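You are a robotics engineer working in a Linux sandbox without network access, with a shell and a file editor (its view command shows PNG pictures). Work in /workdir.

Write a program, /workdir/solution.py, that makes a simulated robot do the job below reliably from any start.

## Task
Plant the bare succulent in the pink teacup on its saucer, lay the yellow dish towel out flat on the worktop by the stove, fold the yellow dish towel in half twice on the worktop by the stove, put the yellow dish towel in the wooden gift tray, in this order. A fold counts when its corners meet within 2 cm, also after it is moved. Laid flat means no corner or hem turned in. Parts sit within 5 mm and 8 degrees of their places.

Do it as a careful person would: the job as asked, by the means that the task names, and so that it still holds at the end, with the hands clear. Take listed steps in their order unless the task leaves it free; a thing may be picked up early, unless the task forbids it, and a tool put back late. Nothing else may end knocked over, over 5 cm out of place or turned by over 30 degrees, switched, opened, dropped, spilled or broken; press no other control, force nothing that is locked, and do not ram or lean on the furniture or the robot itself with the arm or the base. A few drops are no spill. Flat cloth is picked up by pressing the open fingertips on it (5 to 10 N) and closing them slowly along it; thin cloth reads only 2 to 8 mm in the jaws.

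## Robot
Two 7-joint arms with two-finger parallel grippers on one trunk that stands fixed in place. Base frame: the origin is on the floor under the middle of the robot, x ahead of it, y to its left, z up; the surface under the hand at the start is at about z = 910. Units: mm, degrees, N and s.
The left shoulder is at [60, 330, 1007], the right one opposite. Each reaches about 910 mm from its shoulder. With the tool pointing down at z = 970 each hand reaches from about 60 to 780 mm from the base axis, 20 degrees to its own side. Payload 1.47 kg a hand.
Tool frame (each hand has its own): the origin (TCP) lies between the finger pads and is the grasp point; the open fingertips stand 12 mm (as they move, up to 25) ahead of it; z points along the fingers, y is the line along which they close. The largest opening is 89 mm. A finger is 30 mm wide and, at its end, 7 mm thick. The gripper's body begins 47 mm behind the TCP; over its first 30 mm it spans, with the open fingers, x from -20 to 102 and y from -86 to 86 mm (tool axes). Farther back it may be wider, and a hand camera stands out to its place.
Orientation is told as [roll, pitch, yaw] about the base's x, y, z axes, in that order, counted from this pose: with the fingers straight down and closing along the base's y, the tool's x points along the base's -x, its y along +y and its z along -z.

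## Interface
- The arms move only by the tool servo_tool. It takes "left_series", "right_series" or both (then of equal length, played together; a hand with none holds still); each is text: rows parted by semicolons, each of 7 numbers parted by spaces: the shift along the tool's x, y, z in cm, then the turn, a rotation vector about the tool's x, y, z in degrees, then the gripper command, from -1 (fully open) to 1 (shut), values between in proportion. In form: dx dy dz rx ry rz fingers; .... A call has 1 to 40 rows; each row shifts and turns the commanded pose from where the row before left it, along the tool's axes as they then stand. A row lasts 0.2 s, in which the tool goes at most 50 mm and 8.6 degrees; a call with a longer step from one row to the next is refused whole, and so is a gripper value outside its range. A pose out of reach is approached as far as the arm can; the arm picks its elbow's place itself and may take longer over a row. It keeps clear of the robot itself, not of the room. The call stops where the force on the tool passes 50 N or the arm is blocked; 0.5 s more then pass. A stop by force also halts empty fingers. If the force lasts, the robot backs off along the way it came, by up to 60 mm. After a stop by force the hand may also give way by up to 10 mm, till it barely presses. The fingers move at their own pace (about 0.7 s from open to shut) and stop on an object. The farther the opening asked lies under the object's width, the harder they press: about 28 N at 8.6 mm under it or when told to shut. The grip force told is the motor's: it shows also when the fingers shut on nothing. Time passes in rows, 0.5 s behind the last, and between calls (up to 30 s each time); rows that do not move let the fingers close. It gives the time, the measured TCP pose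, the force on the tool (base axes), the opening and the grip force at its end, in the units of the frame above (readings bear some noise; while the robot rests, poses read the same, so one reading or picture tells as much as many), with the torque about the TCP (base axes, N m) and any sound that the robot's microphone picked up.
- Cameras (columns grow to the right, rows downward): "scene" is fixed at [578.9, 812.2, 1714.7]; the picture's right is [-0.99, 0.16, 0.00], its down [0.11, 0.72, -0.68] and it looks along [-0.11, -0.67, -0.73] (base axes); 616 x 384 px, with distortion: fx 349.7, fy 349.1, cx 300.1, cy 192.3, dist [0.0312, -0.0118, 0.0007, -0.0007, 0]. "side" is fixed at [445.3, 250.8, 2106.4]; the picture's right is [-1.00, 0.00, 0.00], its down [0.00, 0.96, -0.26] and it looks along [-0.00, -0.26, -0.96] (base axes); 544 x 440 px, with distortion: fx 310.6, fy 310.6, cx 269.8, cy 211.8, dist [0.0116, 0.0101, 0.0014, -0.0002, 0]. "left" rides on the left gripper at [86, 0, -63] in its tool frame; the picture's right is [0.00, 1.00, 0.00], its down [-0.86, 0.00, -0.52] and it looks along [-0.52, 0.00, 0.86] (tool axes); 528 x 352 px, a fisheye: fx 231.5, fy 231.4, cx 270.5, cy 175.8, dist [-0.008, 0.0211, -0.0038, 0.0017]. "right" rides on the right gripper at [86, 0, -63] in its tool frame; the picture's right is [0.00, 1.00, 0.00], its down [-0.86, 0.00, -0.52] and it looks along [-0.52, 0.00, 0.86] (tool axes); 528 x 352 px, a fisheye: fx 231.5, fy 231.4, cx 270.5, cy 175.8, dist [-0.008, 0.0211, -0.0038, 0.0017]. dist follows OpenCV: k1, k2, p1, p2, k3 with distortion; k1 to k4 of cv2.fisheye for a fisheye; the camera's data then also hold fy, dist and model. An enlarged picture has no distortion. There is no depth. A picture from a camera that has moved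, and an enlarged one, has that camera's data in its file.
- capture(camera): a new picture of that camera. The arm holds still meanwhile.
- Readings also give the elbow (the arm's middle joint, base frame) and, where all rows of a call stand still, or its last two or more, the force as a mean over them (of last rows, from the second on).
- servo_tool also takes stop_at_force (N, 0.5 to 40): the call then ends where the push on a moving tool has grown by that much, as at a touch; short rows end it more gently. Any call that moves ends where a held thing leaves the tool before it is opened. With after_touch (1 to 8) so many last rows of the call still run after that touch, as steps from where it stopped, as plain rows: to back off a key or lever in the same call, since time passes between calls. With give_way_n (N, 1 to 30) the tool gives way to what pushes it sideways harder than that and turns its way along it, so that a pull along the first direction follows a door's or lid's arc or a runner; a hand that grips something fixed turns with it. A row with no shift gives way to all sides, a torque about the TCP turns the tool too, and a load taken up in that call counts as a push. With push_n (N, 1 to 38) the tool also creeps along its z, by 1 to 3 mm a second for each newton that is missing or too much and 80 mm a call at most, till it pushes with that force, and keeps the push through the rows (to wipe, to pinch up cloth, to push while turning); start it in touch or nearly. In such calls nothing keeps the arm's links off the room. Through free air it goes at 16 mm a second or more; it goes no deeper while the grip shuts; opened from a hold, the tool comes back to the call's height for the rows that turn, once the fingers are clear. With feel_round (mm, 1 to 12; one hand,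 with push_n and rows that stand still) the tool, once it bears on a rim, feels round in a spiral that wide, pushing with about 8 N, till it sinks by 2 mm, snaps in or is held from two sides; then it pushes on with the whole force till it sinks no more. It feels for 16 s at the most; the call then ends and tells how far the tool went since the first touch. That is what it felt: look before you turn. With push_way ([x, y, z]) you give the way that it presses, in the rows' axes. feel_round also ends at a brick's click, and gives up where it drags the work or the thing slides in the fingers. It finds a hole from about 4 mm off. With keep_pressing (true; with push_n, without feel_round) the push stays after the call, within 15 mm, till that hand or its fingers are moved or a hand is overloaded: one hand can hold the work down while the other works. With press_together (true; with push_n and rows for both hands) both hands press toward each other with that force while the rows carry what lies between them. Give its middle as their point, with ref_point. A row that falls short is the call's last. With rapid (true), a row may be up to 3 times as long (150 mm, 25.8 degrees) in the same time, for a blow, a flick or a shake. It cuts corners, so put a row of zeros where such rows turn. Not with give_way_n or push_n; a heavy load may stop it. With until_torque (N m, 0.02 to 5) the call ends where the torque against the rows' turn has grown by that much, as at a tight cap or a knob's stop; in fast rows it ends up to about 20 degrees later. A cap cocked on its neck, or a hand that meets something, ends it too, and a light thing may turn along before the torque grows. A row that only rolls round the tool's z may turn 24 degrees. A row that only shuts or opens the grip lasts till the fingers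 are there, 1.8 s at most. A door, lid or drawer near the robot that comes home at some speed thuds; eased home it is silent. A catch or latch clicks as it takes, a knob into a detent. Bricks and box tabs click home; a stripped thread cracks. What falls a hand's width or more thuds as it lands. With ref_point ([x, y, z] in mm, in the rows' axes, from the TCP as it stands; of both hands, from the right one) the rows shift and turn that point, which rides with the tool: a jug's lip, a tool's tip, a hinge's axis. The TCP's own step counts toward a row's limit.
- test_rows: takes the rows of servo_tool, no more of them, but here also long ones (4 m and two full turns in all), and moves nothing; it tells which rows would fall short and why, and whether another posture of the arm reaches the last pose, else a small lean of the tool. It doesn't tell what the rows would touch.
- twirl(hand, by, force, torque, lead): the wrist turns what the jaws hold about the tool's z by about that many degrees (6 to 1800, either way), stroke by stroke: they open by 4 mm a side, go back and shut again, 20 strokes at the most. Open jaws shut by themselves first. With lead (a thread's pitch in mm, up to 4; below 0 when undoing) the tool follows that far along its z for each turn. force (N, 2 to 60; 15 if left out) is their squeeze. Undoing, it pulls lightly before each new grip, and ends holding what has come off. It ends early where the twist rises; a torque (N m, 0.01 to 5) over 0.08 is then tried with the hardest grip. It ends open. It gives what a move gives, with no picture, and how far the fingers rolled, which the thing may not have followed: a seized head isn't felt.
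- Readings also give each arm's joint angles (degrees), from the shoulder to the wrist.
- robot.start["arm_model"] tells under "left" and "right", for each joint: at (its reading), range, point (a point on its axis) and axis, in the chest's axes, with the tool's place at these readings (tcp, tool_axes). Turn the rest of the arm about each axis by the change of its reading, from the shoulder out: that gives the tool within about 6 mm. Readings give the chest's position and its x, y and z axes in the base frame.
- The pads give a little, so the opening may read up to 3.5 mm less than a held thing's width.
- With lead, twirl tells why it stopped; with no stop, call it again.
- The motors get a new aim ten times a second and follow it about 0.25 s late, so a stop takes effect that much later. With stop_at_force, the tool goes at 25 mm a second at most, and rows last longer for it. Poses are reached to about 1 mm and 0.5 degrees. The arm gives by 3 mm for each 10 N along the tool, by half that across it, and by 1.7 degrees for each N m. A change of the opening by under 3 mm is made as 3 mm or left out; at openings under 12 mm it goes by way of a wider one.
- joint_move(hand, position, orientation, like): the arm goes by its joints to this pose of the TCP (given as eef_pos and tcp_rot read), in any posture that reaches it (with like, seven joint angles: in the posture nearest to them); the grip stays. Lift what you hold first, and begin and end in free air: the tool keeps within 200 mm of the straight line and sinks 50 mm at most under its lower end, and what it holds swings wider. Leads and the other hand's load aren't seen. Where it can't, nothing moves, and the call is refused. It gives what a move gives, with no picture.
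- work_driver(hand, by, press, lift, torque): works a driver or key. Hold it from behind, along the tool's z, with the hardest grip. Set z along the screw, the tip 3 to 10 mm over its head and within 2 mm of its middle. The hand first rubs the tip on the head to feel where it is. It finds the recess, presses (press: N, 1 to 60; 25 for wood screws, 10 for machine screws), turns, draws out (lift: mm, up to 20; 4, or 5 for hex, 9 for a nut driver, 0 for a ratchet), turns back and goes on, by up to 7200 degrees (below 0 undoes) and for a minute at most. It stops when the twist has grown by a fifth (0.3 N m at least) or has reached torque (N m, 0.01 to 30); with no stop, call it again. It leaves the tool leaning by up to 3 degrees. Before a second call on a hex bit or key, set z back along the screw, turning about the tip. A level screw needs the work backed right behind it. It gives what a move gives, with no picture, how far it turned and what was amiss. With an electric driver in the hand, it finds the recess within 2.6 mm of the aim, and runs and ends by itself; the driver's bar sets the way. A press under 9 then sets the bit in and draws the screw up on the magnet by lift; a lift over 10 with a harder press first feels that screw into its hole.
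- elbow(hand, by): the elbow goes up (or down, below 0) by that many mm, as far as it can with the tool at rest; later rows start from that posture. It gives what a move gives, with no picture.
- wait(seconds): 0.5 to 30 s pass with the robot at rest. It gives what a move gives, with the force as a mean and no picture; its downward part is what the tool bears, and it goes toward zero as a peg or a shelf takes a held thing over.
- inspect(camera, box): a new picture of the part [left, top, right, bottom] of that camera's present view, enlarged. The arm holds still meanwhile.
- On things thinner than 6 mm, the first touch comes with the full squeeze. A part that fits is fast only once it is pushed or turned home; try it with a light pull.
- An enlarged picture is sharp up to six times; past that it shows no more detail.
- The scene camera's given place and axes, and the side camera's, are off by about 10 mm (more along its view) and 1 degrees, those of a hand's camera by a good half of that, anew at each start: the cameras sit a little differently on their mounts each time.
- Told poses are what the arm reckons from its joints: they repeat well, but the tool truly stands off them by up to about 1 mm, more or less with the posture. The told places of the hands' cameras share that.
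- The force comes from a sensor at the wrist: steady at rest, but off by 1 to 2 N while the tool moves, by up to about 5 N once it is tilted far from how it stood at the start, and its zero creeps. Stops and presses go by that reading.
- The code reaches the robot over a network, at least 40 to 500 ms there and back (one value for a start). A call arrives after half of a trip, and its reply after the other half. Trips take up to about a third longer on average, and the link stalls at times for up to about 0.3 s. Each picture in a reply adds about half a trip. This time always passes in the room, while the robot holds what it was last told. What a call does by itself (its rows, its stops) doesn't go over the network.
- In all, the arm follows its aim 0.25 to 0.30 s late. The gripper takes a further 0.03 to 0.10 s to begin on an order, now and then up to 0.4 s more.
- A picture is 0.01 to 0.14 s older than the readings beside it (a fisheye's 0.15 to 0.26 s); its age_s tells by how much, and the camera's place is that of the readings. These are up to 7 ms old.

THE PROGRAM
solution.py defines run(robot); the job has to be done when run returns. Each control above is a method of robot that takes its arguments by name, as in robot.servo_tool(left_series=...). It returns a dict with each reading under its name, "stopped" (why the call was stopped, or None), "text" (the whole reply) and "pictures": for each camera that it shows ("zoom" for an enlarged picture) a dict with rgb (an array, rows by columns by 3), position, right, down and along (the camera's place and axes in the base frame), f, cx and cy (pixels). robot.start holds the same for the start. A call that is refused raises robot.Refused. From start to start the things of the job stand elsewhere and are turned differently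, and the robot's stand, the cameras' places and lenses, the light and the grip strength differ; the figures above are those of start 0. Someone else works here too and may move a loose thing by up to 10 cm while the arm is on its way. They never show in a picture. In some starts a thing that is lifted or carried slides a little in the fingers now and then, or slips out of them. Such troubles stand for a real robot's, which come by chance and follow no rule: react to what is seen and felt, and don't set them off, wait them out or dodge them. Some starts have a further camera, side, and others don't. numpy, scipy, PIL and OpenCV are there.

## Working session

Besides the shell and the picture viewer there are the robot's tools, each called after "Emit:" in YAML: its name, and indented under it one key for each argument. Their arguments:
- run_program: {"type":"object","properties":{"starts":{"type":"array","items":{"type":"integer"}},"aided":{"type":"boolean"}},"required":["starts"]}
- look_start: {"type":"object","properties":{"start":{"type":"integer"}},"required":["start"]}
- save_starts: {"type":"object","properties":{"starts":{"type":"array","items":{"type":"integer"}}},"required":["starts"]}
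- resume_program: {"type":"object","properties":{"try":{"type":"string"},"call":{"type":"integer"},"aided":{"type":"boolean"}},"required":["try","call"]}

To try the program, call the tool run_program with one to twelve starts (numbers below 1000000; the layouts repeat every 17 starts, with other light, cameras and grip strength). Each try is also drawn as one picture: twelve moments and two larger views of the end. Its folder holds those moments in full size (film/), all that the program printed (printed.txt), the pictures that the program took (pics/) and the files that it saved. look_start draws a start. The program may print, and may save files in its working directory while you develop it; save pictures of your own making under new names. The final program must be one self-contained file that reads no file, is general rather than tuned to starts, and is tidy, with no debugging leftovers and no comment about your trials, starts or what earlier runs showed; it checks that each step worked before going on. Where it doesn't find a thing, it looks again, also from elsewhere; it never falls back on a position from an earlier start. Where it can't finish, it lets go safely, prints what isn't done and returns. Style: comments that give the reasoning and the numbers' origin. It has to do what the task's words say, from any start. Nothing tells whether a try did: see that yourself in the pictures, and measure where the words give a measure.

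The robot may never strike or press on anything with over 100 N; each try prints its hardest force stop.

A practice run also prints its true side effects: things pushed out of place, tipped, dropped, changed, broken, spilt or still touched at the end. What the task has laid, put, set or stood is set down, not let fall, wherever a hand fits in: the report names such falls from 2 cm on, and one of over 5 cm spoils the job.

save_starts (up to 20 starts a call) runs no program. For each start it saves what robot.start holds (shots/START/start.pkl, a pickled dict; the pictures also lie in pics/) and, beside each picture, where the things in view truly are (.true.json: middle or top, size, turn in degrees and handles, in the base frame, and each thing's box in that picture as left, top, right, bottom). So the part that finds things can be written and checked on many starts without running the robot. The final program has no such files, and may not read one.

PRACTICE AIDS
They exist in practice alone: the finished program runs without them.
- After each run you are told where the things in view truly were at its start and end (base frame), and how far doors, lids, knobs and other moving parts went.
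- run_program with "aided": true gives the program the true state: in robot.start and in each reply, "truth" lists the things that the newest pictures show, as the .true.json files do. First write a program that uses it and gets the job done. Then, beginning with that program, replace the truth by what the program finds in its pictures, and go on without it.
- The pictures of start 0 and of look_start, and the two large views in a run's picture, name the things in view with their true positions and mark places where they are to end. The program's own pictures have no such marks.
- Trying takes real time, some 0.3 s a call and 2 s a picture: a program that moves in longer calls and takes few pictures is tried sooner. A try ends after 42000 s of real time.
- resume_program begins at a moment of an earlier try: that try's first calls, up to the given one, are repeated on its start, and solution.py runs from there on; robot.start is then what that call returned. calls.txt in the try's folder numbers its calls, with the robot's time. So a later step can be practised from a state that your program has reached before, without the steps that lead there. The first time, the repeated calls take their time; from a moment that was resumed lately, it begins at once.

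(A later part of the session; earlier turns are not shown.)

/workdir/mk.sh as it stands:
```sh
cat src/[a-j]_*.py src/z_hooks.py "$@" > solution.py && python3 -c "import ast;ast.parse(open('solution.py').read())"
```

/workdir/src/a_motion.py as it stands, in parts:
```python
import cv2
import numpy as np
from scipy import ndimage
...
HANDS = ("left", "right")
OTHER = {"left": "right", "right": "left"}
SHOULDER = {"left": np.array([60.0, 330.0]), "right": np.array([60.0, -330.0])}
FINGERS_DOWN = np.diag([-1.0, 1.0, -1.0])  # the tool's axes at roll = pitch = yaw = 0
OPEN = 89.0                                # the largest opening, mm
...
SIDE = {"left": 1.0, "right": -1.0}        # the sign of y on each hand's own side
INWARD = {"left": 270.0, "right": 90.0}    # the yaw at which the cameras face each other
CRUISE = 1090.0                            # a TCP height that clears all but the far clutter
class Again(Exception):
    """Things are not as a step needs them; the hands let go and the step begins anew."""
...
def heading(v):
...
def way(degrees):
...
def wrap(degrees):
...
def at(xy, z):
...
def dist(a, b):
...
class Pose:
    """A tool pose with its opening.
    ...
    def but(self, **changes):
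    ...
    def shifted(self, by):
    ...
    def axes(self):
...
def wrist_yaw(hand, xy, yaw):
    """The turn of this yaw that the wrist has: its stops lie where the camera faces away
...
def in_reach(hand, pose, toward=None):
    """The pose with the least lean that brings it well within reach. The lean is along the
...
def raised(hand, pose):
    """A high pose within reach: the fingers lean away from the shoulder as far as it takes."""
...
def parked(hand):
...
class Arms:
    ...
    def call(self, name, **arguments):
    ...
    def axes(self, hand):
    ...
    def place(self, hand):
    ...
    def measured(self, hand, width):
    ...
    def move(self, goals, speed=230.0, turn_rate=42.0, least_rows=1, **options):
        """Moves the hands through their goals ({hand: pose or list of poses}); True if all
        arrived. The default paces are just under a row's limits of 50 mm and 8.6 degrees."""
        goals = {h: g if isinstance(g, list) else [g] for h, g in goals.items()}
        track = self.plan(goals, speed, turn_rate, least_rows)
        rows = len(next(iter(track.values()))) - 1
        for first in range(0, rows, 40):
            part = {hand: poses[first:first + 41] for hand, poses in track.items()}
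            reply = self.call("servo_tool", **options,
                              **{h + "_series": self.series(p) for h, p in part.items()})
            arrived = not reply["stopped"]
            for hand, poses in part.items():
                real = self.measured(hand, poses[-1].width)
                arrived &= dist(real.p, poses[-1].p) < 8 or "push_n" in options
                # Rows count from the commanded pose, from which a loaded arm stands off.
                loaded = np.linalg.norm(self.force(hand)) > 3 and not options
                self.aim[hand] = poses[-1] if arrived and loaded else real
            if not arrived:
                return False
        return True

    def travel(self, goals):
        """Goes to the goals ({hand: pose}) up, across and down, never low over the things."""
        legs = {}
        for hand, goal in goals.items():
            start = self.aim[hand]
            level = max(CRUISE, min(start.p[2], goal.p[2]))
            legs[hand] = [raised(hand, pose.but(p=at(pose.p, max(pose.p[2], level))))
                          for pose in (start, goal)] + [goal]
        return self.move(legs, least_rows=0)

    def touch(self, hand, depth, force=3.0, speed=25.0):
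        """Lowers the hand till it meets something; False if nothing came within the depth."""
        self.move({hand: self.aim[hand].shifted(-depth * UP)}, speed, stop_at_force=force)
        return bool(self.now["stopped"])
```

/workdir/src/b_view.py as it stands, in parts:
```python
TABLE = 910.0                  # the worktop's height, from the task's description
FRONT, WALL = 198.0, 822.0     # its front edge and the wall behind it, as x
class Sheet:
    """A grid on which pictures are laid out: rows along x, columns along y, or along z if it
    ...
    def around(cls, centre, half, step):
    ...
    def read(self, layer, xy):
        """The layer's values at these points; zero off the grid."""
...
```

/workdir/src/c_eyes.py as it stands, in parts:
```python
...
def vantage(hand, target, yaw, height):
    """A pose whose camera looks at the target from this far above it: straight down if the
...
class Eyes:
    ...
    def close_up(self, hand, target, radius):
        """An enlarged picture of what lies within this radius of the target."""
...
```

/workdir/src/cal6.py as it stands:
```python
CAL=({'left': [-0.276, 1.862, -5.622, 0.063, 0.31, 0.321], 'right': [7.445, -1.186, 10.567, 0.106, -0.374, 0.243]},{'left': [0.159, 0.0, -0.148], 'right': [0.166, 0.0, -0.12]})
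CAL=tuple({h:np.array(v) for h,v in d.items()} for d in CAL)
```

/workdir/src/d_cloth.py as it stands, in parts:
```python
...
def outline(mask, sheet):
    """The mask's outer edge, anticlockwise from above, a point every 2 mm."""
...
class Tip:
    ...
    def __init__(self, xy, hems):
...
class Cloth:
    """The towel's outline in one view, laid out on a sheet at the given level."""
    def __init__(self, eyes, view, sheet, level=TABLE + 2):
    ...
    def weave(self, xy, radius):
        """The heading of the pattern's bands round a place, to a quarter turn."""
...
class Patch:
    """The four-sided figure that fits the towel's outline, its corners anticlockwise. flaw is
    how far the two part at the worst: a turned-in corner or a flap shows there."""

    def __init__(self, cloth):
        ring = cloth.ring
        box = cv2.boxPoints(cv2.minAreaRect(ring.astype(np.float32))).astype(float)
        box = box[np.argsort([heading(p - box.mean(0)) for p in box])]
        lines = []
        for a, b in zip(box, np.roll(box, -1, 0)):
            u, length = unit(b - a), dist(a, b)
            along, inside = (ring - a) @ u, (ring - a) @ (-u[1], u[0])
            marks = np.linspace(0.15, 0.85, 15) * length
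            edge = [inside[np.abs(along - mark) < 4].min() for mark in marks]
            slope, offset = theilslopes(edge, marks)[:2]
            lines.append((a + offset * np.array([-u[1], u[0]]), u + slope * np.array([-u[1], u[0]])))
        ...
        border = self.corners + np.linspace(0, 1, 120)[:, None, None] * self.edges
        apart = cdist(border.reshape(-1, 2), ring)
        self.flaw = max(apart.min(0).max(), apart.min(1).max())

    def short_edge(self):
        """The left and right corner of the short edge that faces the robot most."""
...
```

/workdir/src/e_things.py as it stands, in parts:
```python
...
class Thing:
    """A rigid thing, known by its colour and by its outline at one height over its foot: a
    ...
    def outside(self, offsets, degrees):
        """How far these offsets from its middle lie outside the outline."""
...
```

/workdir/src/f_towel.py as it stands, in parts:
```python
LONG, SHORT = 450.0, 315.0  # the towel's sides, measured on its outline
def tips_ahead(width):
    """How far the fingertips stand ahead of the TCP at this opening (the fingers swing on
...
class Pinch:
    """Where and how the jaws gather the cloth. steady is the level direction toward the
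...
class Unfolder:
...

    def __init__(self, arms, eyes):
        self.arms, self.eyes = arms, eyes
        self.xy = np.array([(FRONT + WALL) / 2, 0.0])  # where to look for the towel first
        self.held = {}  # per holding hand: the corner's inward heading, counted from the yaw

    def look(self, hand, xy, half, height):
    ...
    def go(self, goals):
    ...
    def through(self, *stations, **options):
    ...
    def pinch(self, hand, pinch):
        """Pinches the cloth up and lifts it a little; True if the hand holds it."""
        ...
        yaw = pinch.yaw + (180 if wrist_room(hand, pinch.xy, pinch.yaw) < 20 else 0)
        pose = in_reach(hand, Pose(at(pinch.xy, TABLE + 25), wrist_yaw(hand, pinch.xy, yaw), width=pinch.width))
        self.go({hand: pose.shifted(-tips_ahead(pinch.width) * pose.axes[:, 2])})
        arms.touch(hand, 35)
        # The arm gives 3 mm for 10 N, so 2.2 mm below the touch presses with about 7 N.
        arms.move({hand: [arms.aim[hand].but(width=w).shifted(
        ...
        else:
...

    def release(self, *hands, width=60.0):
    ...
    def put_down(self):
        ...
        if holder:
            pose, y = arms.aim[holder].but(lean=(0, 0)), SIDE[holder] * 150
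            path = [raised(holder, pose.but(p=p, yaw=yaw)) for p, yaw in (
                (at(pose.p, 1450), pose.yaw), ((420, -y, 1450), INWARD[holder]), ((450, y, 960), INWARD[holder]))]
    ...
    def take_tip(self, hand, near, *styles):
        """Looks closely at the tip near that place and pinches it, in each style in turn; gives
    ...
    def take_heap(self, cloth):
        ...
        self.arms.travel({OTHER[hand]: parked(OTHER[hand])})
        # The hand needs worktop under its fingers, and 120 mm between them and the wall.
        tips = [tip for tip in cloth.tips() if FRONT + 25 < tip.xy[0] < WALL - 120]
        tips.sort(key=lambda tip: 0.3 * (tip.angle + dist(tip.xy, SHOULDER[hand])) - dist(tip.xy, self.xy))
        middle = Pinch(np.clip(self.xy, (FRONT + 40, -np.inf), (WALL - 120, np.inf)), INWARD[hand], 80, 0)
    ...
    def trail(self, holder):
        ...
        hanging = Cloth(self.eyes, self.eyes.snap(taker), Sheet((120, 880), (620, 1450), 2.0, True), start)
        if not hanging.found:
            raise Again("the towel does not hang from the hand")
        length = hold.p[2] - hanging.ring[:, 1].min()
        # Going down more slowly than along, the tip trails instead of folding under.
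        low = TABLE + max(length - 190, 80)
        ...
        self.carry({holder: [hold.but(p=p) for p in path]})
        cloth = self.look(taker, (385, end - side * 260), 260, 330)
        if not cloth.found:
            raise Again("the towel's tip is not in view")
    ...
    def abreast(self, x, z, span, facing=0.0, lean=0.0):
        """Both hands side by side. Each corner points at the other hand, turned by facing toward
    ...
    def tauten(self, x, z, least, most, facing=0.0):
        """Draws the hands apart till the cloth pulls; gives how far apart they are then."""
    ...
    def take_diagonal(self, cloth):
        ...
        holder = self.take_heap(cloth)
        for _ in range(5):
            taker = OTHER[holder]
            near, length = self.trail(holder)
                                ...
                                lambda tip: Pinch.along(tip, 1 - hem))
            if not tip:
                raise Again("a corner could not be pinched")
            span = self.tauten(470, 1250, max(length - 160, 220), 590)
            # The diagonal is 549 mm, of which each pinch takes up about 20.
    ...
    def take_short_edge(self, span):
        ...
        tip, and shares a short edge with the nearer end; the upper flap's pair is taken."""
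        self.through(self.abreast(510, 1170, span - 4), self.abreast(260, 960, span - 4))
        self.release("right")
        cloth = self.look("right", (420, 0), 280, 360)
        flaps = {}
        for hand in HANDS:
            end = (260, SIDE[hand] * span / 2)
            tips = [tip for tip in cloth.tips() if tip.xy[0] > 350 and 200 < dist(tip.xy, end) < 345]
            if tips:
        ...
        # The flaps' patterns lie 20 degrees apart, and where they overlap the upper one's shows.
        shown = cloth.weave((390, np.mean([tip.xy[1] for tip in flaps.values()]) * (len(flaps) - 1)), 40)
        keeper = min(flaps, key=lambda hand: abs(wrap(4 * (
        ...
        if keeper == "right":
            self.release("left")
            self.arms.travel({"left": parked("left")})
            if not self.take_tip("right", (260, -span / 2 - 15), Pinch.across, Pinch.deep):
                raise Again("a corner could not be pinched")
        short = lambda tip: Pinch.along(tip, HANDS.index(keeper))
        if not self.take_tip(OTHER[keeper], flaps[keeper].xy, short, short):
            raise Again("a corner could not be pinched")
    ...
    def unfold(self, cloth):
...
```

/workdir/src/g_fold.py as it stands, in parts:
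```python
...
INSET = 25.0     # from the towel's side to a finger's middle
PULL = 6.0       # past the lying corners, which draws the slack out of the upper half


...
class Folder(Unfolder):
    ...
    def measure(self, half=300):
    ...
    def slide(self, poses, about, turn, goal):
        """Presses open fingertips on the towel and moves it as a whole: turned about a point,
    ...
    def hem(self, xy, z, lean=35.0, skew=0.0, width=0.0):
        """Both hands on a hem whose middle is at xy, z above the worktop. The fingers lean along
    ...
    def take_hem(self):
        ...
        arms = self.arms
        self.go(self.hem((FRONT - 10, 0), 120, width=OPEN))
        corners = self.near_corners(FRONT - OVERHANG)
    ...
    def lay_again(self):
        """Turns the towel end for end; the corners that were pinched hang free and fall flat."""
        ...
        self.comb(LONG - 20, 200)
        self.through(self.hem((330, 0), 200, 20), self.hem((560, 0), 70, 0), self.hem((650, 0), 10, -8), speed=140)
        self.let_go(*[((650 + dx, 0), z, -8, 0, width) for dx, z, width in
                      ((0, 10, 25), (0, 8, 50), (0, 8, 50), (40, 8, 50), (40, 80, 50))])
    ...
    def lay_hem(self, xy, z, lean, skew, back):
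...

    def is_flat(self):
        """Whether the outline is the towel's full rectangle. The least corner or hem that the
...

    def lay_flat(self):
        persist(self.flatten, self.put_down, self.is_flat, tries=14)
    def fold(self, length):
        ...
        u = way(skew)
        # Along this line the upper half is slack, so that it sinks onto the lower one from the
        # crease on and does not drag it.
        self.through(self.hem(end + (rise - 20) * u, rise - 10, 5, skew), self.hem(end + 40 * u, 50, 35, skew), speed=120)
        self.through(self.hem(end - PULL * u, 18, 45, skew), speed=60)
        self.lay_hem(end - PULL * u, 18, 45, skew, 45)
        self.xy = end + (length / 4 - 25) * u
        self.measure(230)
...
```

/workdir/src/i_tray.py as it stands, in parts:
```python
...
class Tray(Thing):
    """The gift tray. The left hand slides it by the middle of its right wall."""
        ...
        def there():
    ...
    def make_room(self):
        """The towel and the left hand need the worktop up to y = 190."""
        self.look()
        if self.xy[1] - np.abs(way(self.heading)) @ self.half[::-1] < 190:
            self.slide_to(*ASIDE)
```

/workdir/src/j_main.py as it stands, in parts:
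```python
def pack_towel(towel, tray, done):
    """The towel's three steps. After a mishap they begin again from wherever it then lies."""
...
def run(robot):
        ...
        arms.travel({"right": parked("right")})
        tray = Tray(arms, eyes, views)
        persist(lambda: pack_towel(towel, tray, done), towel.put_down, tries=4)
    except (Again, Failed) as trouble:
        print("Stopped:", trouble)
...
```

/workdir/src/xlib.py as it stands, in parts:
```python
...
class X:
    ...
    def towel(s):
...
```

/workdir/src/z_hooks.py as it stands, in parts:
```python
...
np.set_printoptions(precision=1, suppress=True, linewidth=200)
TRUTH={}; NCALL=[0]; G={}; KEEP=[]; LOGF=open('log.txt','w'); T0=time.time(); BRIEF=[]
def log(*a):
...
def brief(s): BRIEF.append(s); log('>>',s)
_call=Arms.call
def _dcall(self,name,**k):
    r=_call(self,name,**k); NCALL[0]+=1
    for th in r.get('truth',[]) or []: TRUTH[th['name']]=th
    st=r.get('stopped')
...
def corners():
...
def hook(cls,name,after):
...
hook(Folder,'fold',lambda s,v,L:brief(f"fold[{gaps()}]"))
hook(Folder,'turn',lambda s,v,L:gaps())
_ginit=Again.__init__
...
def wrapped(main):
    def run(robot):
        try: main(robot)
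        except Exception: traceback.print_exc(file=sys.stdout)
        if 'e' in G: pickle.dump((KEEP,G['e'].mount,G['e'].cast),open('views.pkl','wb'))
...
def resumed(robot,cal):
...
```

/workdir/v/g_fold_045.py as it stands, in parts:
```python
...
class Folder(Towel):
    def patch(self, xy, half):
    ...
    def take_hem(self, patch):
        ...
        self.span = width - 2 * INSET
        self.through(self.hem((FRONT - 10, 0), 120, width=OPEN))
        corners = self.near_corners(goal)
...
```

View /workdir/v/m.png

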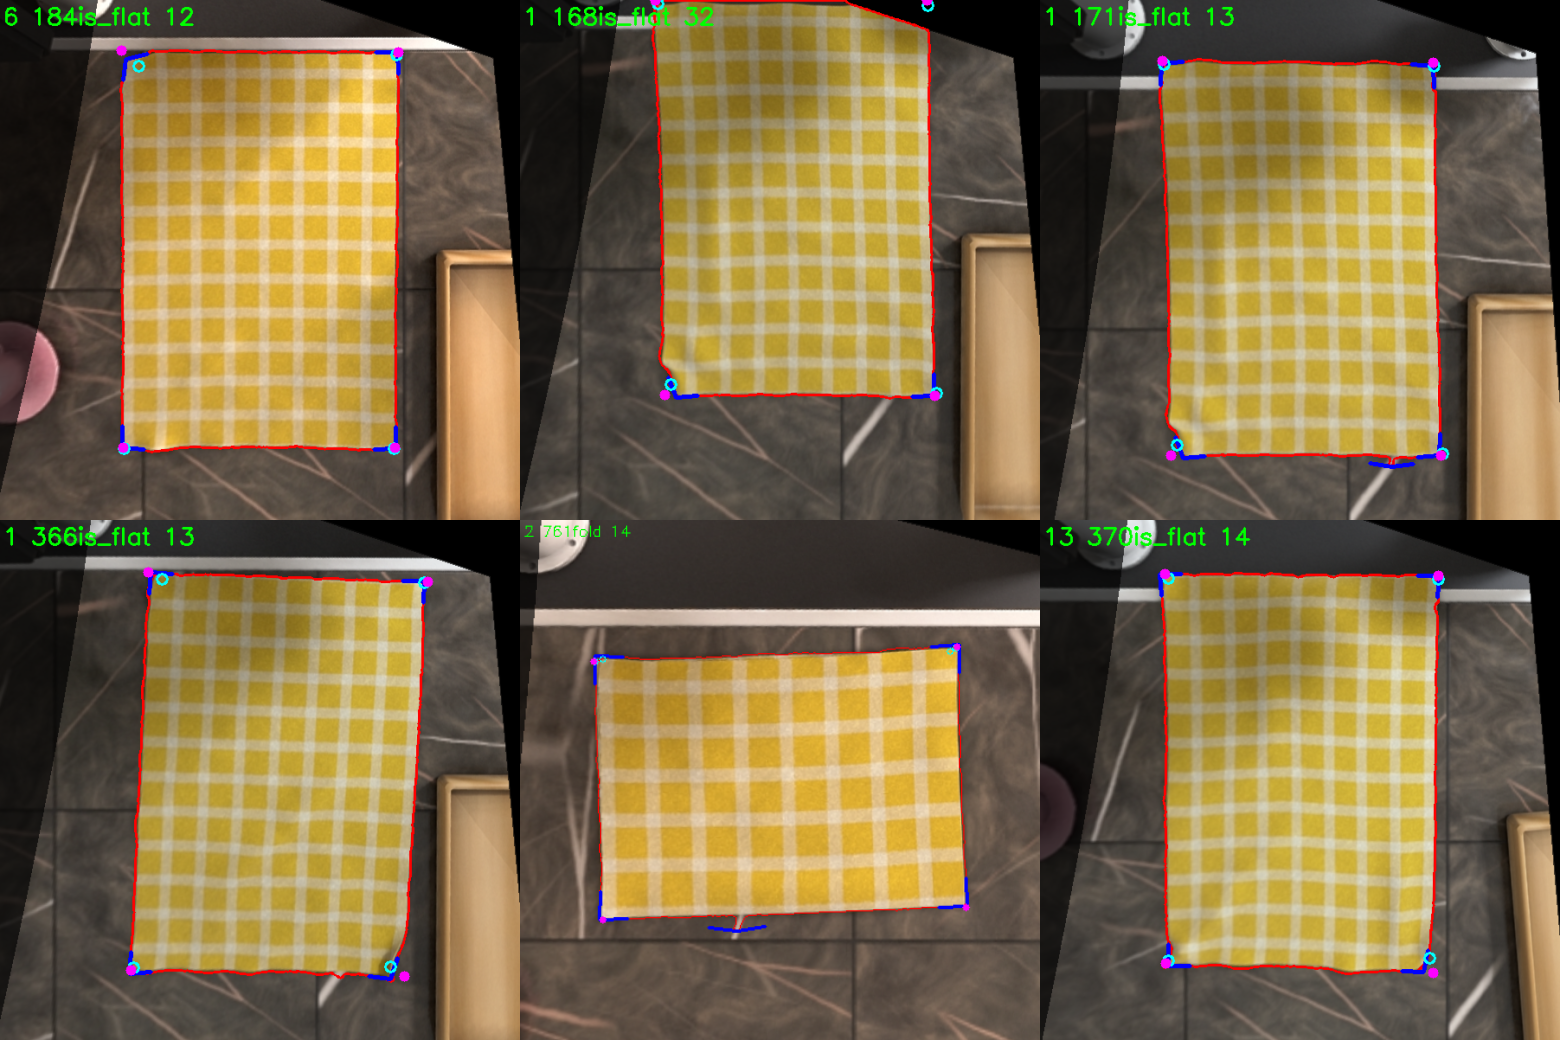

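```bash
cd /workdir; python3 - <<'E'
import re,collections,numpy as np
A=collections.Counter()
for s in (6,1,2,13):
    out=[]
    for l in open(f'runs/047_start{s}/log.txt'):
        w=l.split()
        if len(w)<3: continue
        k=w[2]
        if k=='trail':
            m=re.search(r'\[(.*?)\] length (\d+) T (.*?) open',l); p=np.array(m[1].split(),float); C=np.array([c.split(',') for c in m[3].split()],float)
            d=np.linalg.norm(C[:,:2]-p,axis=1); out.append(f'L{m[2]}({p[0]:.0f},{p[1]:.0f})e{d.min():.0f}')
        elif k=='pinch':
            m=re.search(r'(left|right) .* w(\d+)>([\d.]+) (\w+)',l); out.append(f"{m[1][0]}{m[2]}{'+' if m[4]=='True' else '-'}"+(f'{float(m[3]):.0f}' if float(m[3])>6 else '')); A[m[2],m[4]]+=1
        elif k=='take_tip': out.append('a'+w[4] if w[3]=='angle' else 'NONE')
        elif k=='>>':
            t=' '.join(w[3:]); out.append(t[:44]+('\n   ' if t.startswith(('AGAIN','no:','FLAT')) else ''))
    print(s,' '.join(out)[:3300 if s!=2 else 5200])
print(A)
E
```

```text
6 planted 0.2 1.0 tilt 0 0 l46-60 l80+ a88 AGAIN(w:the towel's tip is not in view)
    l46+ a49 L536(359,-50)e1 r70+ a86 s531 r70+14 a95 s232 no:31/0.95
    no:24/1.0
    AGAIN(w:the hem does not stick out far enoug
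    FLAT:8/1.0
    fold[29/55] AGAIN(w:the hem does not stick out far enoug
    l46+ a90 L368(449,-24)e2 r70+ a93 s360 L491(442,27)e22 l46+ a126 s513 L478(360,-41)e2 r70+ a93 s511 NONE AGAIN(unfold:a corner could not be pinched)
    l46+ a34 L494(400,-46)e1 r70+ a90 s526 NONE AGAIN(unfold:a corner could not be pinched)
    l46+ a61 L494(338,-12)e13 r46+7 a53 s517 L480(353,57)e4 l70+ a89 s506 NONE AGAIN(unfold:a corner could not be pinched)
    l46+12 a74 L533(418,-7)e21 r46+ a65 s544 L506(346,64)e2 l46-60 l70+ a81 s520 NONE AGAIN(unfold:a corner could not be pinched)
    l46-60 l80+ a75 L516(320,-12)e2 r46-60 r70+ a81 s454 L472(306,-17)e11 l46+ a60 s473 L518(355,-2)e49 r70+ a95 s509 NONE AGAIN(unfold:a corner could not be pinched)
    l46+14 a24 L482(312,-51)e40 r70+ a82 s499 r70+ a90 s211 no:19/0.77
    l46+ a96 L520(370,20)e31 r70+9 a85 s470 L515(396,28)e10 l70+ a90 s425 L450(378,-14)e29 r70+ a85 s408 L476(403,73)e1 l70+ a97 s495 L550(329,-26)e24 r46+ a40 s536 AGAIN(unfold:two opposite corners were not f
    AGAIN(pinch:stopped in row 9 (left hand): th
    l46+ a84 L508(362,-70)e1 r70+ a72 s528 r46+ a100 l70+ a97 s254 no:22/0.96
    AGAIN(take_hem:a pose was out of reach)
    no:19/0.98
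    AGAIN(take_hem:a pose was out of reach)
    no:20/0.97
    AGAIN(take_hem:a pose was out of reach)
    no:17/0.97
    l46+ a84 L600(258,97)e2 r70+ a81 s487 L524(396,-1)e0 l70+12 a88 s478 L558(420,3)e18 r46+ a108 s529 L558(403,-2)e1 l70+7 a94 s530 r70+14 a88 s184 no:37/0.8
    AGAIN(pinch:stopped in row 24 (left hand): t
    no:38/0.8
   
1 AGAIN(reach:stopped in row 1 (right hand): t
    planted 1.1 2.0 tilt 0 0 l46+ a84 AGAIN(w:the towel does not hang from the han
    l46+ a20 L488(452,-16)e4 r70+ a90 s512 r70+ a91 s222 no:20/0.87
    AGAIN(take_hem:a pose was out of reach)
    no:14/0.97
    AGAIN(take_hem:a pose was out of reach)
    no:14/0.97
    AGAIN(take_hem:a pose was out of reach)
    no:13/0.96
    l46+ a89 L542(415,-7)e23 r70+ a91 s474 L418(314,70)e2 l70+14 a86 s460 L480(397,-81)e35 r70+ a88 s480 L494(316,35)e5 l70+ a80 s467 L552(364,39)e9 r46+11 a60 AGAIN(through:the towel slipped out)
    l46+ a54 L439(406,-89)e6 r70+ a92 s508 r70+ a121 s192 no:36/0.78
    no:28/0.99
    l46+ a109 L544(312,26)e40 r70+ a101 s489 L477(343,44)e3 l70+ a90 s464 L526(384,-26)e4 r70+ a105 s491 L519(409,13)e2 l70+ a89 s499 NONE AGAIN(unfold:a corner could not be pinched)
    l46+ a93 L476(355,-45)e2 r46+ a116 s513 AGAIN(trail:the towel slipped out)
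    l46+ a117 L520(496,29)e17 r46+14 a58 s477 L540(464,-40)e3 l70+12 a84 s518 NONE AGAIN(unfold:a corner could not be pinched)
    no:87/0.59
    l46+ a88 L506(305,-14)e5 r70+ a93 s496 r70+ a88 s236 no:23/0.73
    l46+ a105 L502(281,89)e94 r70+13 a95 AGAIN(through:the towel slipped out)
    l46+ a89 L431(298,-37)e33 r70+ a78 s473 L480(366,54)e2 l70+ a94 s484 L562(394,20)e3 r46+ a61 s531 L487(381,87)e1 l70+ a87 s513 r46+ a62 l70+ a92 s215 no:20/0.87
   
2 planted 0.4 0.6 tilt 0 0 l46+ a45 L497(392,-63)e1 r70+ a86 s543 NONE AGAIN(unfold:a corner could not be pinched)
    l46-60 l80-60 NONE l46-60 l80+ a85 L438(317,-106)e28 r46+ a51 s509 L468(290,21)e65 l46+ a56 s472 L478(323,-47)e7 r46-60 r70-60 NONE AGAIN(unfold:a corner could not be pinched)
    l46+ a102 L440(444,3)e2 r70+ a85 s444 L572(420,-18)e14 l70+13 a86 s501 NONE AGAIN(unfold:a corner could not be pinched)
    l46+ a76 L481(363,-69)e20 r70+ a85 s510 NONE AGAIN(unfold:a corner could not be pinched)
    l46+ a100 L536(332,-27)e10 r70+ a74 s514 NONE AGAIN(unfold:a corner could not be pinched)
    l46+ a60 L510(373,-36)e10 r70+13 a94 s518 NONE AGAIN(unfold:a corner could not be pinched)
    l46+ a82 L429(287,-61)e82 r70+ a84 s436 L450(399,1)e2 l46+ a47 s461 L476(298,-46)e81 r70+ a85 s482 L428(303,78)e6 l46+12 a42 s479 L583(391,6)e1 r70+ a81 s538 NONE AGAIN(unfold:a corner could not be pinched)
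    l46-60 l80+ a86 L406(509,-57)e4 r70+14 a87 s379 L512(372,22)e2 l70+ a82 s504 r46+ a87 l70+ a105 s255 no:46/0.67
    l46+ a95 L532(406,62)e3 r70+14 a85 s471 L548(345,-4)e2 l46+ a68 s534 L492(336,-80)e3 r70+ a93 s533 r46+ a77 l70+ a93 s220 no:57/0.81
    no:16/1.0
    FLAT:6/1.0
    fold[6/7] AGAIN(w:the hem does not stick out far enoug
    l46+ a92 L355(429,-28)e20 r46-60 r70+ a114 s379 AGAIN(w:the towel does not hang from the han
    l46+13 a101 AGAIN(trail:the towel slipped out)
    l46+ a36 L533(377,73)e2 r70+ a78 s451 L578(388,-9)e6 l46+ a44 s537 L499(256,-32)e5 r46+ a51 s547 L500(306,55)e1 l70+ a84 s538 NONE AGAIN(unfold:a corner could not be pinched)
    l46+ a93 L504(418,-48)e3 r70+ a96 s535 NONE AGAIN(unfold:a corner could not be pinched)
    l46+ a44 L512(403,-39)e2 r46+13 a48 s560 L569(467,-30)e3 l46+ a55 s561 L530(412,-70)e4 r46+8 a36 s558 L522(414,2)e70 NONE AGAIN(unfold:a corner could not be pinched)
    l46+ a104 L408(385,-46)e110 r70+ a88 s400 L430(273,-8)e50 l70+6 a99 s394 L411(432,-59)e26 r70+8 a94 s397 L402(318,71)e56 l70+ a81 s401 L434(447,-53)e32 r70+ a93 s419 AGAIN(unfold:two opposite corners were not f
    l46+ a87 L450(351,-18)e17 r46+ a108 s453 L445(359,70)e73 NONE AGAIN(unfold:a corner could not be pinched)
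    l46+ a113 L408(321,-77)e45 r46-60 r70+ a127 s411 L478(396,-12)e21 l46+ a115 s425 L408(431,-82)e85 r70+ a83 s413 L470(345,-6)e3 l46+14 a25 s443 L552(355,10)e7 r46+ a71 s545 AGAIN(unfold:two opposite corners were not f
    l46+ a81 L450(344,66)e2 r70+ a81 s387 L545(393,16)e14 l46+ a48 s525 L490(399,-64)e1 r70+ a76 s527 NONE AGAIN(unfold:a corner could not be pinched)
    l46+ a45 L484(368,-54)e21 r70+ a89 s525 NONE AGAIN(unfold:a corner could not be pinched)
    l46+11 a55 L545(441,25)e18 r70+ a97 s451 L432(456,43)e2 l46+ a56 s446 L511(363,-55)e12 r70+ a74 s520 r70+ a152 s309 no:54/0.83
    l46+ a92 L492(437,-71)e18 r70+ a97 s477 L459(402,57)e3 l70+ a86 s454 L506(429,-37)e8 r70+ a79 s485 L481(302,7)e90 l70+ a80 s431 L416(343,-71)e9 r70+ a90 s432 AGAIN(unfold:two opposite corners were not f
    l46+ a78 L529(457,47)e8 r46+ a61 s489 L524(455,49)e6 l46+ a66 s543 L508(407,-68)e4 r46+ a57 s569 L544(340,39)e2 l70+ a84 s537 NONE AGAIN(unfold:a corner could not be pinched)
    l46-60 l80+ a115 L394(284,-21)e8 r70+ a73 s383 L478(309,48)e4 l46+ a28 s512 L468(382,-109)e5 r70+ a74 s519 NONE AGAIN(unfold:a corner could not be pinched)
   
13 planted 2.1 0.5 tilt 0 0 l46+ a47 L534(344,0)e0 r70+ a89 s550 r70+ a91 s238 no:16/0.95
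    AGAIN(take_hem:a pose was out of reach)
    no:18/0.98
    AGAIN(take_hem:a pose was out of reach)
    no:17/0.99
    AGAIN(take_hem:a pose was out of reach)
    no:13/0.96
    l46+ a83 L528(309,-47)e1 r70+ a81 s527 r70+ a88 s244 no:18/0.97
    AGAIN(take_hem:a pose was out of reach)
    no:16/1.0
    AGAIN(take_hem:a pose was out of reach)
    no:11/0.99
    AGAIN(take_hem:a pose was out of reach)
    no:16/0.96
    l46+ a82 L530(346,-47)e0 r70+ a93 s542 r70+ a90 s234 no:26/0.75
    l46-60 l80+ a81 L544(376,75)e17 r70+ a105 s471 L500(395,50)e3 l70+11 a88 s500 r70+15 a94 s189 no:19/0.95
    AGAIN(take_hem:a pose was out of reach)
    no:25/0.97
    AGAIN(take_hem:a pose was out of reach)
    no:22/0.98
    AGAIN(take_hem:a pose was out of reach)
    no:21/0.96
    l46+ a97 L558(315,41)e55 r70+ a81 s458 L440(378,24)e2 l70+ a89 s430 L530(412,-47)e1 r70+ a86 s500 r70+ a93 s207 no:21/0.91
   
Counter({('70', 'True'): 94, ('46', 'True'): 77, ('46', 'False'): 12, ('80', 'True'): 6, ('80', 'False'): 1, ('70', 'False'): 1})
```

```bash
cd /workdir; python3 - <<'E'
def sub(f,*pairs):
    s=open(f).read()
    for a,b in pairs:
        assert s.count(a)==1,(f,a,s.count(a))
        s=s.replace(a,b)
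    open(f,'w').write(s)
open('ed.py','w').write('''def sub(f,*pairs):
    s=open(f).read()
    for a,b in pairs:
        assert s.count(a)==1,(f,a,s.count(a))
        s=s.replace(a,b)
    open(f,'w').write(s)
''')
s=open('src/a_motion.py').read()
old=s[s.index('    def travel(self, goals):'):s.index('    def touch(self')]
sub('src/a_motion.py',(old,'''    def askew(self, hand):
        """Near a joint's stop the arm swings its elbow out, and leaves it there till the forearm
        comes down on the worktop. With the elbow on top the third joint reads zero."""
        return abs(self.now[hand + "_joint angles"][2]) > 40

    def straighten(self, hand, pose):
        """Takes a pose in free air by the joints, with the elbow on top."""
        out = heading(pose.p[:2] - SHOULDER[hand])
        like = [-SIDE[hand] * out, 0, 0, 90, 0, 90, SIDE[hand] * (pose.yaw - out - 180)]
        turn = Rotation.from_matrix(pose.axes @ FINGERS_DOWN).as_euler("xyz", degrees=True)
        with suppress(self.robot.Refused):  # then the arm goes on as it stands
            self.call("joint_move", hand=hand, position=pose.p.tolist(), orientation=turn.tolist(), like=like)
        self.aim[hand] = self.measured(hand, self.aim[hand].width)

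    def arch(self, hand, goal):
        """The way up, across and down to the goal, never low over the things."""
        start = self.aim[hand]
        level = max(CRUISE, min(start.p[2], goal.p[2]))
        return [raised(hand, pose.but(p=at(pose.p, max(pose.p[2], level)))) for pose in (start, goal)] + [goal]

    def travel(self, goals):
        """Takes empty hands to their goals ({hand: pose}); True if all arrived."""
        for short in (False, True):
            if short or any(map(self.askew, goals)):
                tops = {hand: self.arch(hand, goal)[:2] for hand, goal in goals.items()}
                self.move(tops, least_rows=0)
                for hand in goals:
                    if (short or self.askew(hand)) and self.place(hand)[2] > CRUISE - 20:
                        self.straighten(hand, tops[hand][1])
            arrived = self.move({hand: self.arch(hand, goal) for hand, goal in goals.items()}, least_rows=0)
            if arrived or self.now["stopped"]:
                break
        return arrived

'''),('import cv2\n','from contextlib import suppress\n\nimport cv2\n'),
('''        rows = len(next(iter(track.values()))) - 1
''','''        rows = len(next(iter(track.values()))) - 1
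'''))
sub('src/d_cloth.py',('''        apart = cdist(border.reshape(-1, 2), ring)
        self.flaw = max(apart.min(0).max(), apart.min(1).max())
''','''        self.flaw = cdist(border.reshape(-1, 2), ring).min(1).max()
'''),('how far the two part at the worst: a turned-in corner or a flap shows there.','how far its border strays from the outline: a turned-in corner or a flap shows there.'))

sub('src/f_towel.py',
('''    def __init__(self, arms, eyes):
        self.arms, self.eyes = arms, eyes
        self.xy''','''    def __init__(self, arms, eyes):
        self.arms, self.eyes = arms, eyes
        self.others = []  # the things that stand beside that strip
        self.xy'''),
('''        pose = in_reach(hand, Pose(at(pinch.xy, TABLE + 25), wrist_yaw(hand, pinch.xy, yaw), width=pinch.width))
        self.go({hand: pose.shifted(-tips_ahead(pinch.width) * pose.axes[:, 2])})
        arms.touch(hand, 35)
''','''        # The fingertips feel their way down from above the tray's rim, which is 40 mm high.
        pose = in_reach(hand, Pose(at(pinch.xy, TABLE + 50), wrist_yaw(hand, pinch.xy, yaw), width=pinch.width))
        above = pose.shifted(-tips_ahead(pinch.width) * pose.axes[:, 2])
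        self.go({hand: above})
        if not arms.touch(hand, 60) or above.p[2] - arms.place(hand)[2] < 20:
            return False
'''),
('SIDE[holder] * 150\n','SIDE[holder] * 90\n'),
('''        # The hand needs worktop under its fingers, and 120 mm between them and the wall.
        tips = [tip for tip in cloth.tips() if FRONT + 25 < tip.xy[0] < WALL - 120]
''','''        # The hand needs worktop under its fingers, and room for its body beside them.
        tips = [tip for tip in cloth.tips() if FRONT + 25 < tip.xy[0] < WALL - 120 and abs(tip.xy[1]) < 250
                and dist(tip.xy, SHOULDER[hand]) > 250
                and all(thing.outside(tip.xy - thing.xy, thing.heading) > 70 for thing in self.others)]
'''),
('''        if not hanging.found:
            raise Again("the towel does not hang from the hand")
        length = hold.p[2] - hanging.ring[:, 1].min()
''','''        # Held near its middle, the towel ends above the camera's view, at half its diagonal.
        length = hold.p[2] - hanging.ring[:, 1].min() if hanging.found else 280.0
'''),
('''        cloth = self.look(taker, (385, end - side * 260), 260, 330)
''','''        cloth = self.look(taker, (385, end - side * 280), 260, 400)
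'''),
('''            if not tip:
                raise Again("a corner could not be pinched")
            span = self.tauten(470''','''            if not tip:
                continue
            span = self.tauten(470'''),
('for _ in range(5):\n            taker','for _ in range(6):\n            taker'),
('''        self.through(self.abreast(510, 1170, span - 4), self.abreast(260, 960, span - 4))
        self.release("right")
        cloth = self.look("right", (420, 0), 280, 360)
''','''        self.through(self.abreast(560, 1170, span - 4), self.abreast(310, 960, span - 4))
        self.release("right")
        cloth = self.look("right", (470, 0), 280, 360)
'''),
('end = (260, SIDE[hand] * span / 2)','end = (310, SIDE[hand] * span / 2)'),
('tip.xy[0] > 350 and','tip.xy[0] > 400 and'),
('cloth.weave((390, np','cloth.weave((440, np'),
('''            self.release("left")
            self.arms.travel({"left": parked("left")})
            if not self.take_tip("right", (260, -span / 2 - 15), Pinch.across, Pinch.deep):
                raise Again("a corner could not be pinched")
''','''            self.release("left")
            self.arms.travel({"left": parked("left")})
            ring = self.look("right", (320, -200), 170, 300).ring
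            if not (len(ring) and self.take_tip("right", ring[ring[:, 1].argmin()], Pinch.across, Pinch.deep)):
                raise Again("the doubled towel's end could not be pinched")
'''))

s=open('src/g_fold.py').read()
old=s[s.index('    def is_flat(self):'):s.index('    def lay_flat(self):')]
sub('src/g_fold.py',
('PULL = 6.0       # past the lying corners, which draws the slack out of the upper half\n',
 'PULL = 3.0       # past the lying corners, which draws the slack out of the upper half\nLIFT = 45.0      # of a fold\'s path over the line along which limp cloth would hang plumb\n'),
('self.go(self.hem((FRONT - 10, 0), 120, width=OPEN))','self.through(self.hem((FRONT - 10, 0), 120, width=OPEN))'),
('self.hem((650, 0), 10, -8), speed=140)','self.hem((665, 0), 10, -8), speed=140)'),
('((650 + dx, 0), z, -8','((665 + dx, 0), z, -8'),
(old,'''    def is_open(self):
        """Whether a short edge faces the robot, fit to be taken by its corners."""
        ends = self.patch.short_edge()
        return (self.cloth.area > 0.62 * LONG * SHORT and 200 < dist(*ends) < SHORT + 30
                and cdist(ends, self.cloth.ring).min(1).max() < 32
                and abs(wrap(90 - heading(ends[0] - ends[1]))) < 40)

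    def press_corners(self):
        """A corner that has been pinched may stay standing up, and the jaws would then fold it
        in. It is tipped over outward and pressed down; True if there was one."""
        arms, ends, pressed = self.arms, self.patch.short_edge(), False
        inward = heading(ends[0] - ends[1]) - 90
        # Only from right above does a standing corner show as missing from the outline.
        arms.travel({hand: vantage(hand, at(end, TABLE), INWARD[hand], 250) for hand, end in zip(HANDS, ends)})
        for hand, end in zip(HANDS, ends):
            cloth = Cloth(self.eyes, self.eyes.close_up(hand, at(end, TABLE), 80), Sheet.around(end, 90, 1.0))
            if cloth.found and end[0] > FRONT + 5 and 15 < cdist([end], cloth.ring).min() < 36:
                u = way(inward - SIDE[hand] * 45)
                yaw = wrist_yaw(hand, end, heading(u) - SIDE[hand] * 90)
                sweep = [Pose(at(end + along * u, TABLE + tips_ahead(0) + z), yaw, width=0)
                         for along, z in ((75, 40), (75, 12), (25, 13), (18, 7))]
                arms.travel({OTHER[hand]: parked(OTHER[hand])} if pressed else {hand: sweep[0]})
                self.go({hand: sweep[0]})
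                arms.move({hand: sweep[1:]}, speed=45)
                arms.touch(hand, 15)
                arms.travel({hand: parked(hand)})
                pressed = True
        return pressed

    def is_flat(self):
        """Whether the outline is the towel's full rectangle. The least corner or hem that the
        cloth turns in takes 20 mm off it; the outline is good to about 5."""
        self.measure()
        if self.is_open() and self.press_corners():
            self.measure()
        sides = np.sort(self.patch.sides) - 5
        return self.patch.flaw < 12 and np.abs(sides - (SHORT, SHORT, LONG, LONG)).max() < 12

    def flatten(self):
        """Lays an open towel anew, up to twice from each end; else unfolds it."""
        if self.is_open() and self.smoothed < 4:
            self.smoothed += 1
            self.lay_again()
        else:
            self.smoothed = 0
            self.unfold(self.cloth)

'''),
('''        # Along this line the upper half is slack, so that it sinks onto the lower one from the
        # crease on and does not drag it.
        self.through(self.hem(end + (rise - 20) * u, rise - 10, 5, skew), self.hem(end + 40 * u, 50, 35, skew), speed=120)
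        self.through(self.hem(end - PULL * u, 18, 45, skew), speed=60)
        self.lay_hem(end - PULL * u, 18, 45, skew, 45)
''','''        # The cloth bows out on its way down, and a crease stays where it first forms. On a lower
        # path it would form past the middle, and the upper half would drag the lower one along.
        self.through(self.hem(end + (rise - LIFT / 2) * u, rise + LIFT / 2, 5, skew),
                     self.hem(end + 30 * u, 30 + LIFT, 35, skew), self.hem(end - PULL * u, 15, 45, skew), speed=100)
        self.lay_hem(end - PULL * u, 15, 45, skew, 45)
'''))
sub('src/g_fold.py',("                arms.travel({OTHER[hand]: parked(OTHER[hand])} if pressed else {hand: sweep[0]})\n",""))
sub('src/i_tray.py',('''        """The towel and the left hand need the worktop up to y = 190."""
        self.look()
        if self.xy[1] - np.abs(way(self.heading)) @ self.half[::-1] < 190:
''','''        """The towel needs the worktop up to y = 190, and the left hand, which lays down the end
        of its diagonal, up to y = 350 in front of x = 420."""
        self.look()
        needed = np.array([(x, y) for x in range(200, 801, 20) for y in range(190, 351 if x < 421 else 191, 20)])
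        if self.outside(needed - self.xy, self.heading).min() < 0:
'''))
sub('src/j_main.py',('''        tray = Tray(arms, eyes, views)
''','''        tray = Tray(arms, eyes, views)
        towel.others = [planter.saucer, tray]
'''))
sub('src/z_hooks.py',('''    r=_call(self,name,**k); NCALL[0]+=1
''','''    if self.now['clock']>CAP[0]: raise Cap()
    r=_call(self,name,**k); NCALL[0]+=1
    if name=='joint_move': log('JM',k['hand'],G.get('j',{}).get(k['hand']),'>',r[k['hand']+'_joint angles'],'off',np.array(r[k['hand']+'_eef_pos'])-k['position'])
    if 'left_joint angles' in r: G['j']={h:r[h+'_joint angles'] for h in HANDS}
'''),('TRUTH={};','class Cap(BaseException): pass\nCAP=[700]; TRUTH={};'),
('''        except Exception: traceback''','''        except Cap: BRIEF.append('CAP')
        except Exception: traceback'''),
("hook(Folder,'turn'","hook(Folder,'press_corners',lambda s,v:brief('PRESS') if v else '')\nhook(Folder,'put_in',lambda s,v,*r:brief('in'))\nhook(Folder,'turn'"))
E
cat > src/e32.py <<'E'
CAP[0]=1000
def main(robot):
    a,eyes,tw=resumed(robot,CAL)
    tray=Tray(a,eyes,()) if False else Tray.__new__(Tray)
    Thing.__init__(tray,"gift tray", wood, 40, (160, 125)); tray.arms,tray.eyes=a,eyes; tray.xy=np.array([600.,330]); tray.home=np.array([552.,305]),-27.
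    a.call('capture',camera='scene'); m=corners()[:,:2].mean(0)
    tw.slide({h:Pose(at(m+(-100,SIDE[h]*110),TABLE+42),INWARD[h]) for h in HANDS},m,0,m+(40,0)); tw.xy=m+(40,0)
    pack_towel(tw,tray,['x'])
run=wrapped(main)
E
sh mk.sh src/cal6.py src/e32.py
```

```text
(no output)
```

Emit:
resume_program:
  try: "047_start6"
  call: 200
  aided: true

```text
start 6: the program ran to its end; ended at 657 s after 149 calls; force stops 0; side effects: none; picture: runs/050_start6/film.png
truly, at the start (base frame, mm): small pink saucer middle [573.0, -280.0, 919.0], turned -95.0 degrees; pink teacup middle [706.0, -235.0, 936.0], turned 177.0 degrees; bare succulent middle [765.0, -419.0, 945.0], turned -141.0 degrees; yellow dish towel middle [598.0, -93.0, 933.0], its own corners [[492.0, 3.0, 922.0], [610.0, -12.0, 911.0], [667.0, -211.0, 911.0], [542.0, -77.0, 965.0]], 23% lying open; worktop by the stove top [510.0, -100.0, 910.0], turned -90.0 degrees; tray top [552.0, 305.0, 917.0], turned -117.0 degrees; green trellis dome middle [308.0, -650.0, 948.0], turned -90.0 degrees; sweet pea seedling middle [257.0, -770.0, 951.0], turned -90.0 degrees; sweet pea seedling middle [257.0, -842.0, 951.0], turned -90.0 degrees; wooden gift tray middle [552.0, 305.0, 930.0], turned -117.0 degrees; old red saucepan middle [402.0, -775.0, 962.0], turned -90.0 degrees; blue trellis hoop middle [526.0, -650.0, 918.0], turned -90.0 degrees
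truly, at the end (base frame, mm): small pink saucer middle [573.0, -280.0, 919.0], turned -95.0 degrees; pink teacup middle [564.0, -279.0, 941.0], turned 175.0 degrees; bare succulent middle [572.0, -280.0, 962.0], turned -128.0 degrees; yellow dish towel middle [548.0, 314.0, 921.0], its own corners [[490.0, 430.0, 918.0], [486.0, 430.0, 919.0], [479.0, 426.0, 922.0], [482.0, 424.0, 918.0]], 27% lying open; worktop by the stove top [510.0, -100.0, 910.0], turned -90.0 degrees; tray top [554.0, 305.0, 917.0], turned -117.0 degrees; green trellis dome middle [308.0, -650.0, 948.0], turned -90.0 degrees; wooden gift tray middle [554.0, 305.0, 930.0], turned -117.0 degrees
truly, parts that move: cooker oven dial turns from 0 (shut) to 260 (open) degrees: 0 at the start, 0 to 0 on the way, 0 at the end
short! short! short! PRESS FLAT:6/0.99 fold[4/14] fold[4/13/3/10/7/13] in end[8/10/4/5/12/7] t656 rt1251
```

```bash
cd /workdir; cut -c1-420 runs/050_start6/log.txt
```

```text
#8 t401 spot gift tray 0.61 [598. 330.] err [-1.  0.]
#12 t408 measure [450.1 320.5 449.2 320.9] flaw 12.7 area 1.02 T 682,-125,1 658,187,1 213,159,1 249,-136,28 open 0.99 top 28 d 312 445 298 433 548 521
#13 t411 SHORT ['w', 'is_flat', 'w', 'press_corners', 'travel'] {'left': (array([ 210.4,   95.5, 1076.8]), 270, array([-0. , 15.1]), 'at', array([ 209.3,   96.2, 1089.8]), 270, [61.6, -27.3, 1.5, 121.2, -6.3, 99.5, 152.7]), 'right': (array([ 232.8,  -91.2, 1076.8]), 90, array([  0. , -15.1]), 'at', array([ 236.5, -110.6, 1095.5]), 90, [19.5, -32.4, 27.3, 120.6, 3.8, 98.6, 132.3])}
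#14 t412 SHORT ['w', 'is_flat', 'w', 'press_corners', 'travel'] {'left': (array([ 210.4,   95.5, 1090. ]), 270, array([-0. , 15.1]), 'at', array([ 211.3,   95.3, 1090.4]), 270, [45.4, -27.8, 13.3, 120.8, -2.0, 99.2, 146.5]), 'right': (array([ 232.8,  -91.2, 1090. ]), 90, array([  0. , -15.1]), 'at', array([ 236.6, -110.9, 1095.7]), 90, [19.5, -32.5, 27.2, 120.7, 3.8, 98.6, 132.2])}
#15 t414 JM left [45.4, -27.8, 13.3, 120.8, -2.0, 99.2, 146.5] > [27.2, -31.1, 26.2, 120.8, 3.4, 99.2, 138.9] off [ 0.8 -0.2  0.4]
#16 t415 SHORT ['w', 'is_flat', 'w', 'press_corners', 'travel'] {'left': (array([ 210.4,   95.5, 1076.8]), 270, array([-0. , 15.1]), 'at', array([ 209.9,   95.7, 1090.1]), 270, [27.3, -31.2, 26.1, 120.9, 3.4, 99.3, 139.0]), 'right': (array([ 232.8,  -91.2, 1076.8]), 90, array([  0. , -15.1]), 'at', array([ 236.5, -111. , 1095.6]), 90, [19.5, -32.5, 27.2, 120.7, 3.8, 98.6, 132.2])}
#24 t426 >> PRESS
#28 t429 measure [450.  319.9 449.5 320.5] flaw 5.6 area 1.02 T 682,-125,1 658,187,1 213,159,1 241,-149,20 open 0.99 top 20 d 312 445 309 442 548 535
#28 t429 >> FLAT:6/0.99
#38 t442 near_corners [ 172.   158.1  177.  -156.1] T 632,-155,1 628,158,1 176,155,-8 181,-152,21 open 1.0 top 21 d 313 452 308 451 551 544
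#44 t454 take_hem depth [22.6 17.1] span 268 w [2.0, 2.0] F [array([-0.2, -1.7, -0.2]), array([ 0. ,  1.6, -0.2])] T 615,-156,1 612,158,1 187,157,89 189,-155,86 open 0.95 top 89 d 314 434 312 434 537 533
#50 t464 near_corners [ 265.1  170.1  254.9 -143.3] T 256,-142,1 268,172,1 523,153,213 523,-151,208 open 0.62 top 213 d 314 332 304 337 450 460
#56 t478 measure [230.6 322.2 229.  320.6] flaw 4.7 area 0.52 T 256,-142,1 267,172,1 263,170,2 256,-140,15 open 0.52 top 15 d 314 4 310 14 312 312
#56 t478 >> fold[4/14]
#64 t495 measure [319.2 233.8 321.4 229. ] flaw 5.2 area 0.52 T 555,-125,1 244,-99,1 246,-102,2 552,-124,15 open 0.51 top 15 d 312 3 307 14 309 309
#64 t495 turn 3/14
#74 t509 near_corners [ 171.   111.5  172.  -114.5] T 489,-112,1 175,-112,-6 177,-115,-3 486,-111,15 open 0.52 top 15 d 314 4 309 14 312 311
#80 t518 take_hem depth [23.7 22.5] span 174 w [2.8, 2.8] F [array([ 0. , -2.1, -0.4]), array([ 0.5,  1.3, -0.3])] T 472,-111,1 188,-111,86 188,-114,88 468,-111,15 open 0.47 top 88 d 296 3 289 14 297 288
#86 t526 near_corners [ 266.3  119.1  266.9 -110.8] T 271,-102,2 455,-105,139 456,-108,140 282,-109,1 open 0.33 top 141 d 229 3 222 13 230 221
#92 t542 JM left [17.3, -1.4, 44.6, 60.3, -11.1, 119.0, 146.4] > [17.3, -1.6, 44.5, 60.6, -11.0, 119.0, 146.3] off [-0.3  0.2 -0.4]
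#95 t543 measure [166.4 236.6 165.6 235.3] flaw 5.5 area 0.28 T 271,-102,2 270,-105,4 272,-109,5 282,-110,1 open 0.26 top 18 d 3 4 10 13 7 13
#95 t543 >> fold[4/13/3/10/7/13]
#104 t563 measure [233.  163.3 236.7 167.4] flaw 5.0 area 0.28 T 303,79,2 300,79,4 295,77,5 295,68,1 open 0.27 top 18 d 3 5 9 13 8 12
#104 t563 turn 5/13/3/9/8/12
#113 t583 spot gift tray 0.63 [598. 330.] err [-1.  0.]
#120 t600 spot gift tray 0.57 [471.9 231.4] err [-2.1  5.4]
#125 t604 near_corners [171.   82.7 171.  -74.7] T 183,82,3 180,83,4 174,79,6 178,71,-8 open 0.26 top 20 d 3 7 16 16 9 17
#131 t613 take_hem depth [23.7 23.7] span 104 w [4.5, 5.2] F [array([ 0.1, -0.9, -0.2]), array([ 0.2,  0.3, -0.3])] T 194,82,76 192,81,81 188,77,88 190,70,81 open 0.22 top 89 d 5 9 10 13 14 11
#135 t631 >> in
#137 t634 spot gift tray 0.59 [471.9 229.4] err [-2.1  3.4]
#144 t653 spot gift tray 0.68 [553.7 303.6] err [-0.3 -1.4]
#148 t656 measure [233.8 164.6 236.4 172.7] flaw 7.4 area 0.28 T 490,430,8 486,430,9 479,426,12 482,424,8 open 0.27 top 26 d 4 8 5 10 12 7
```

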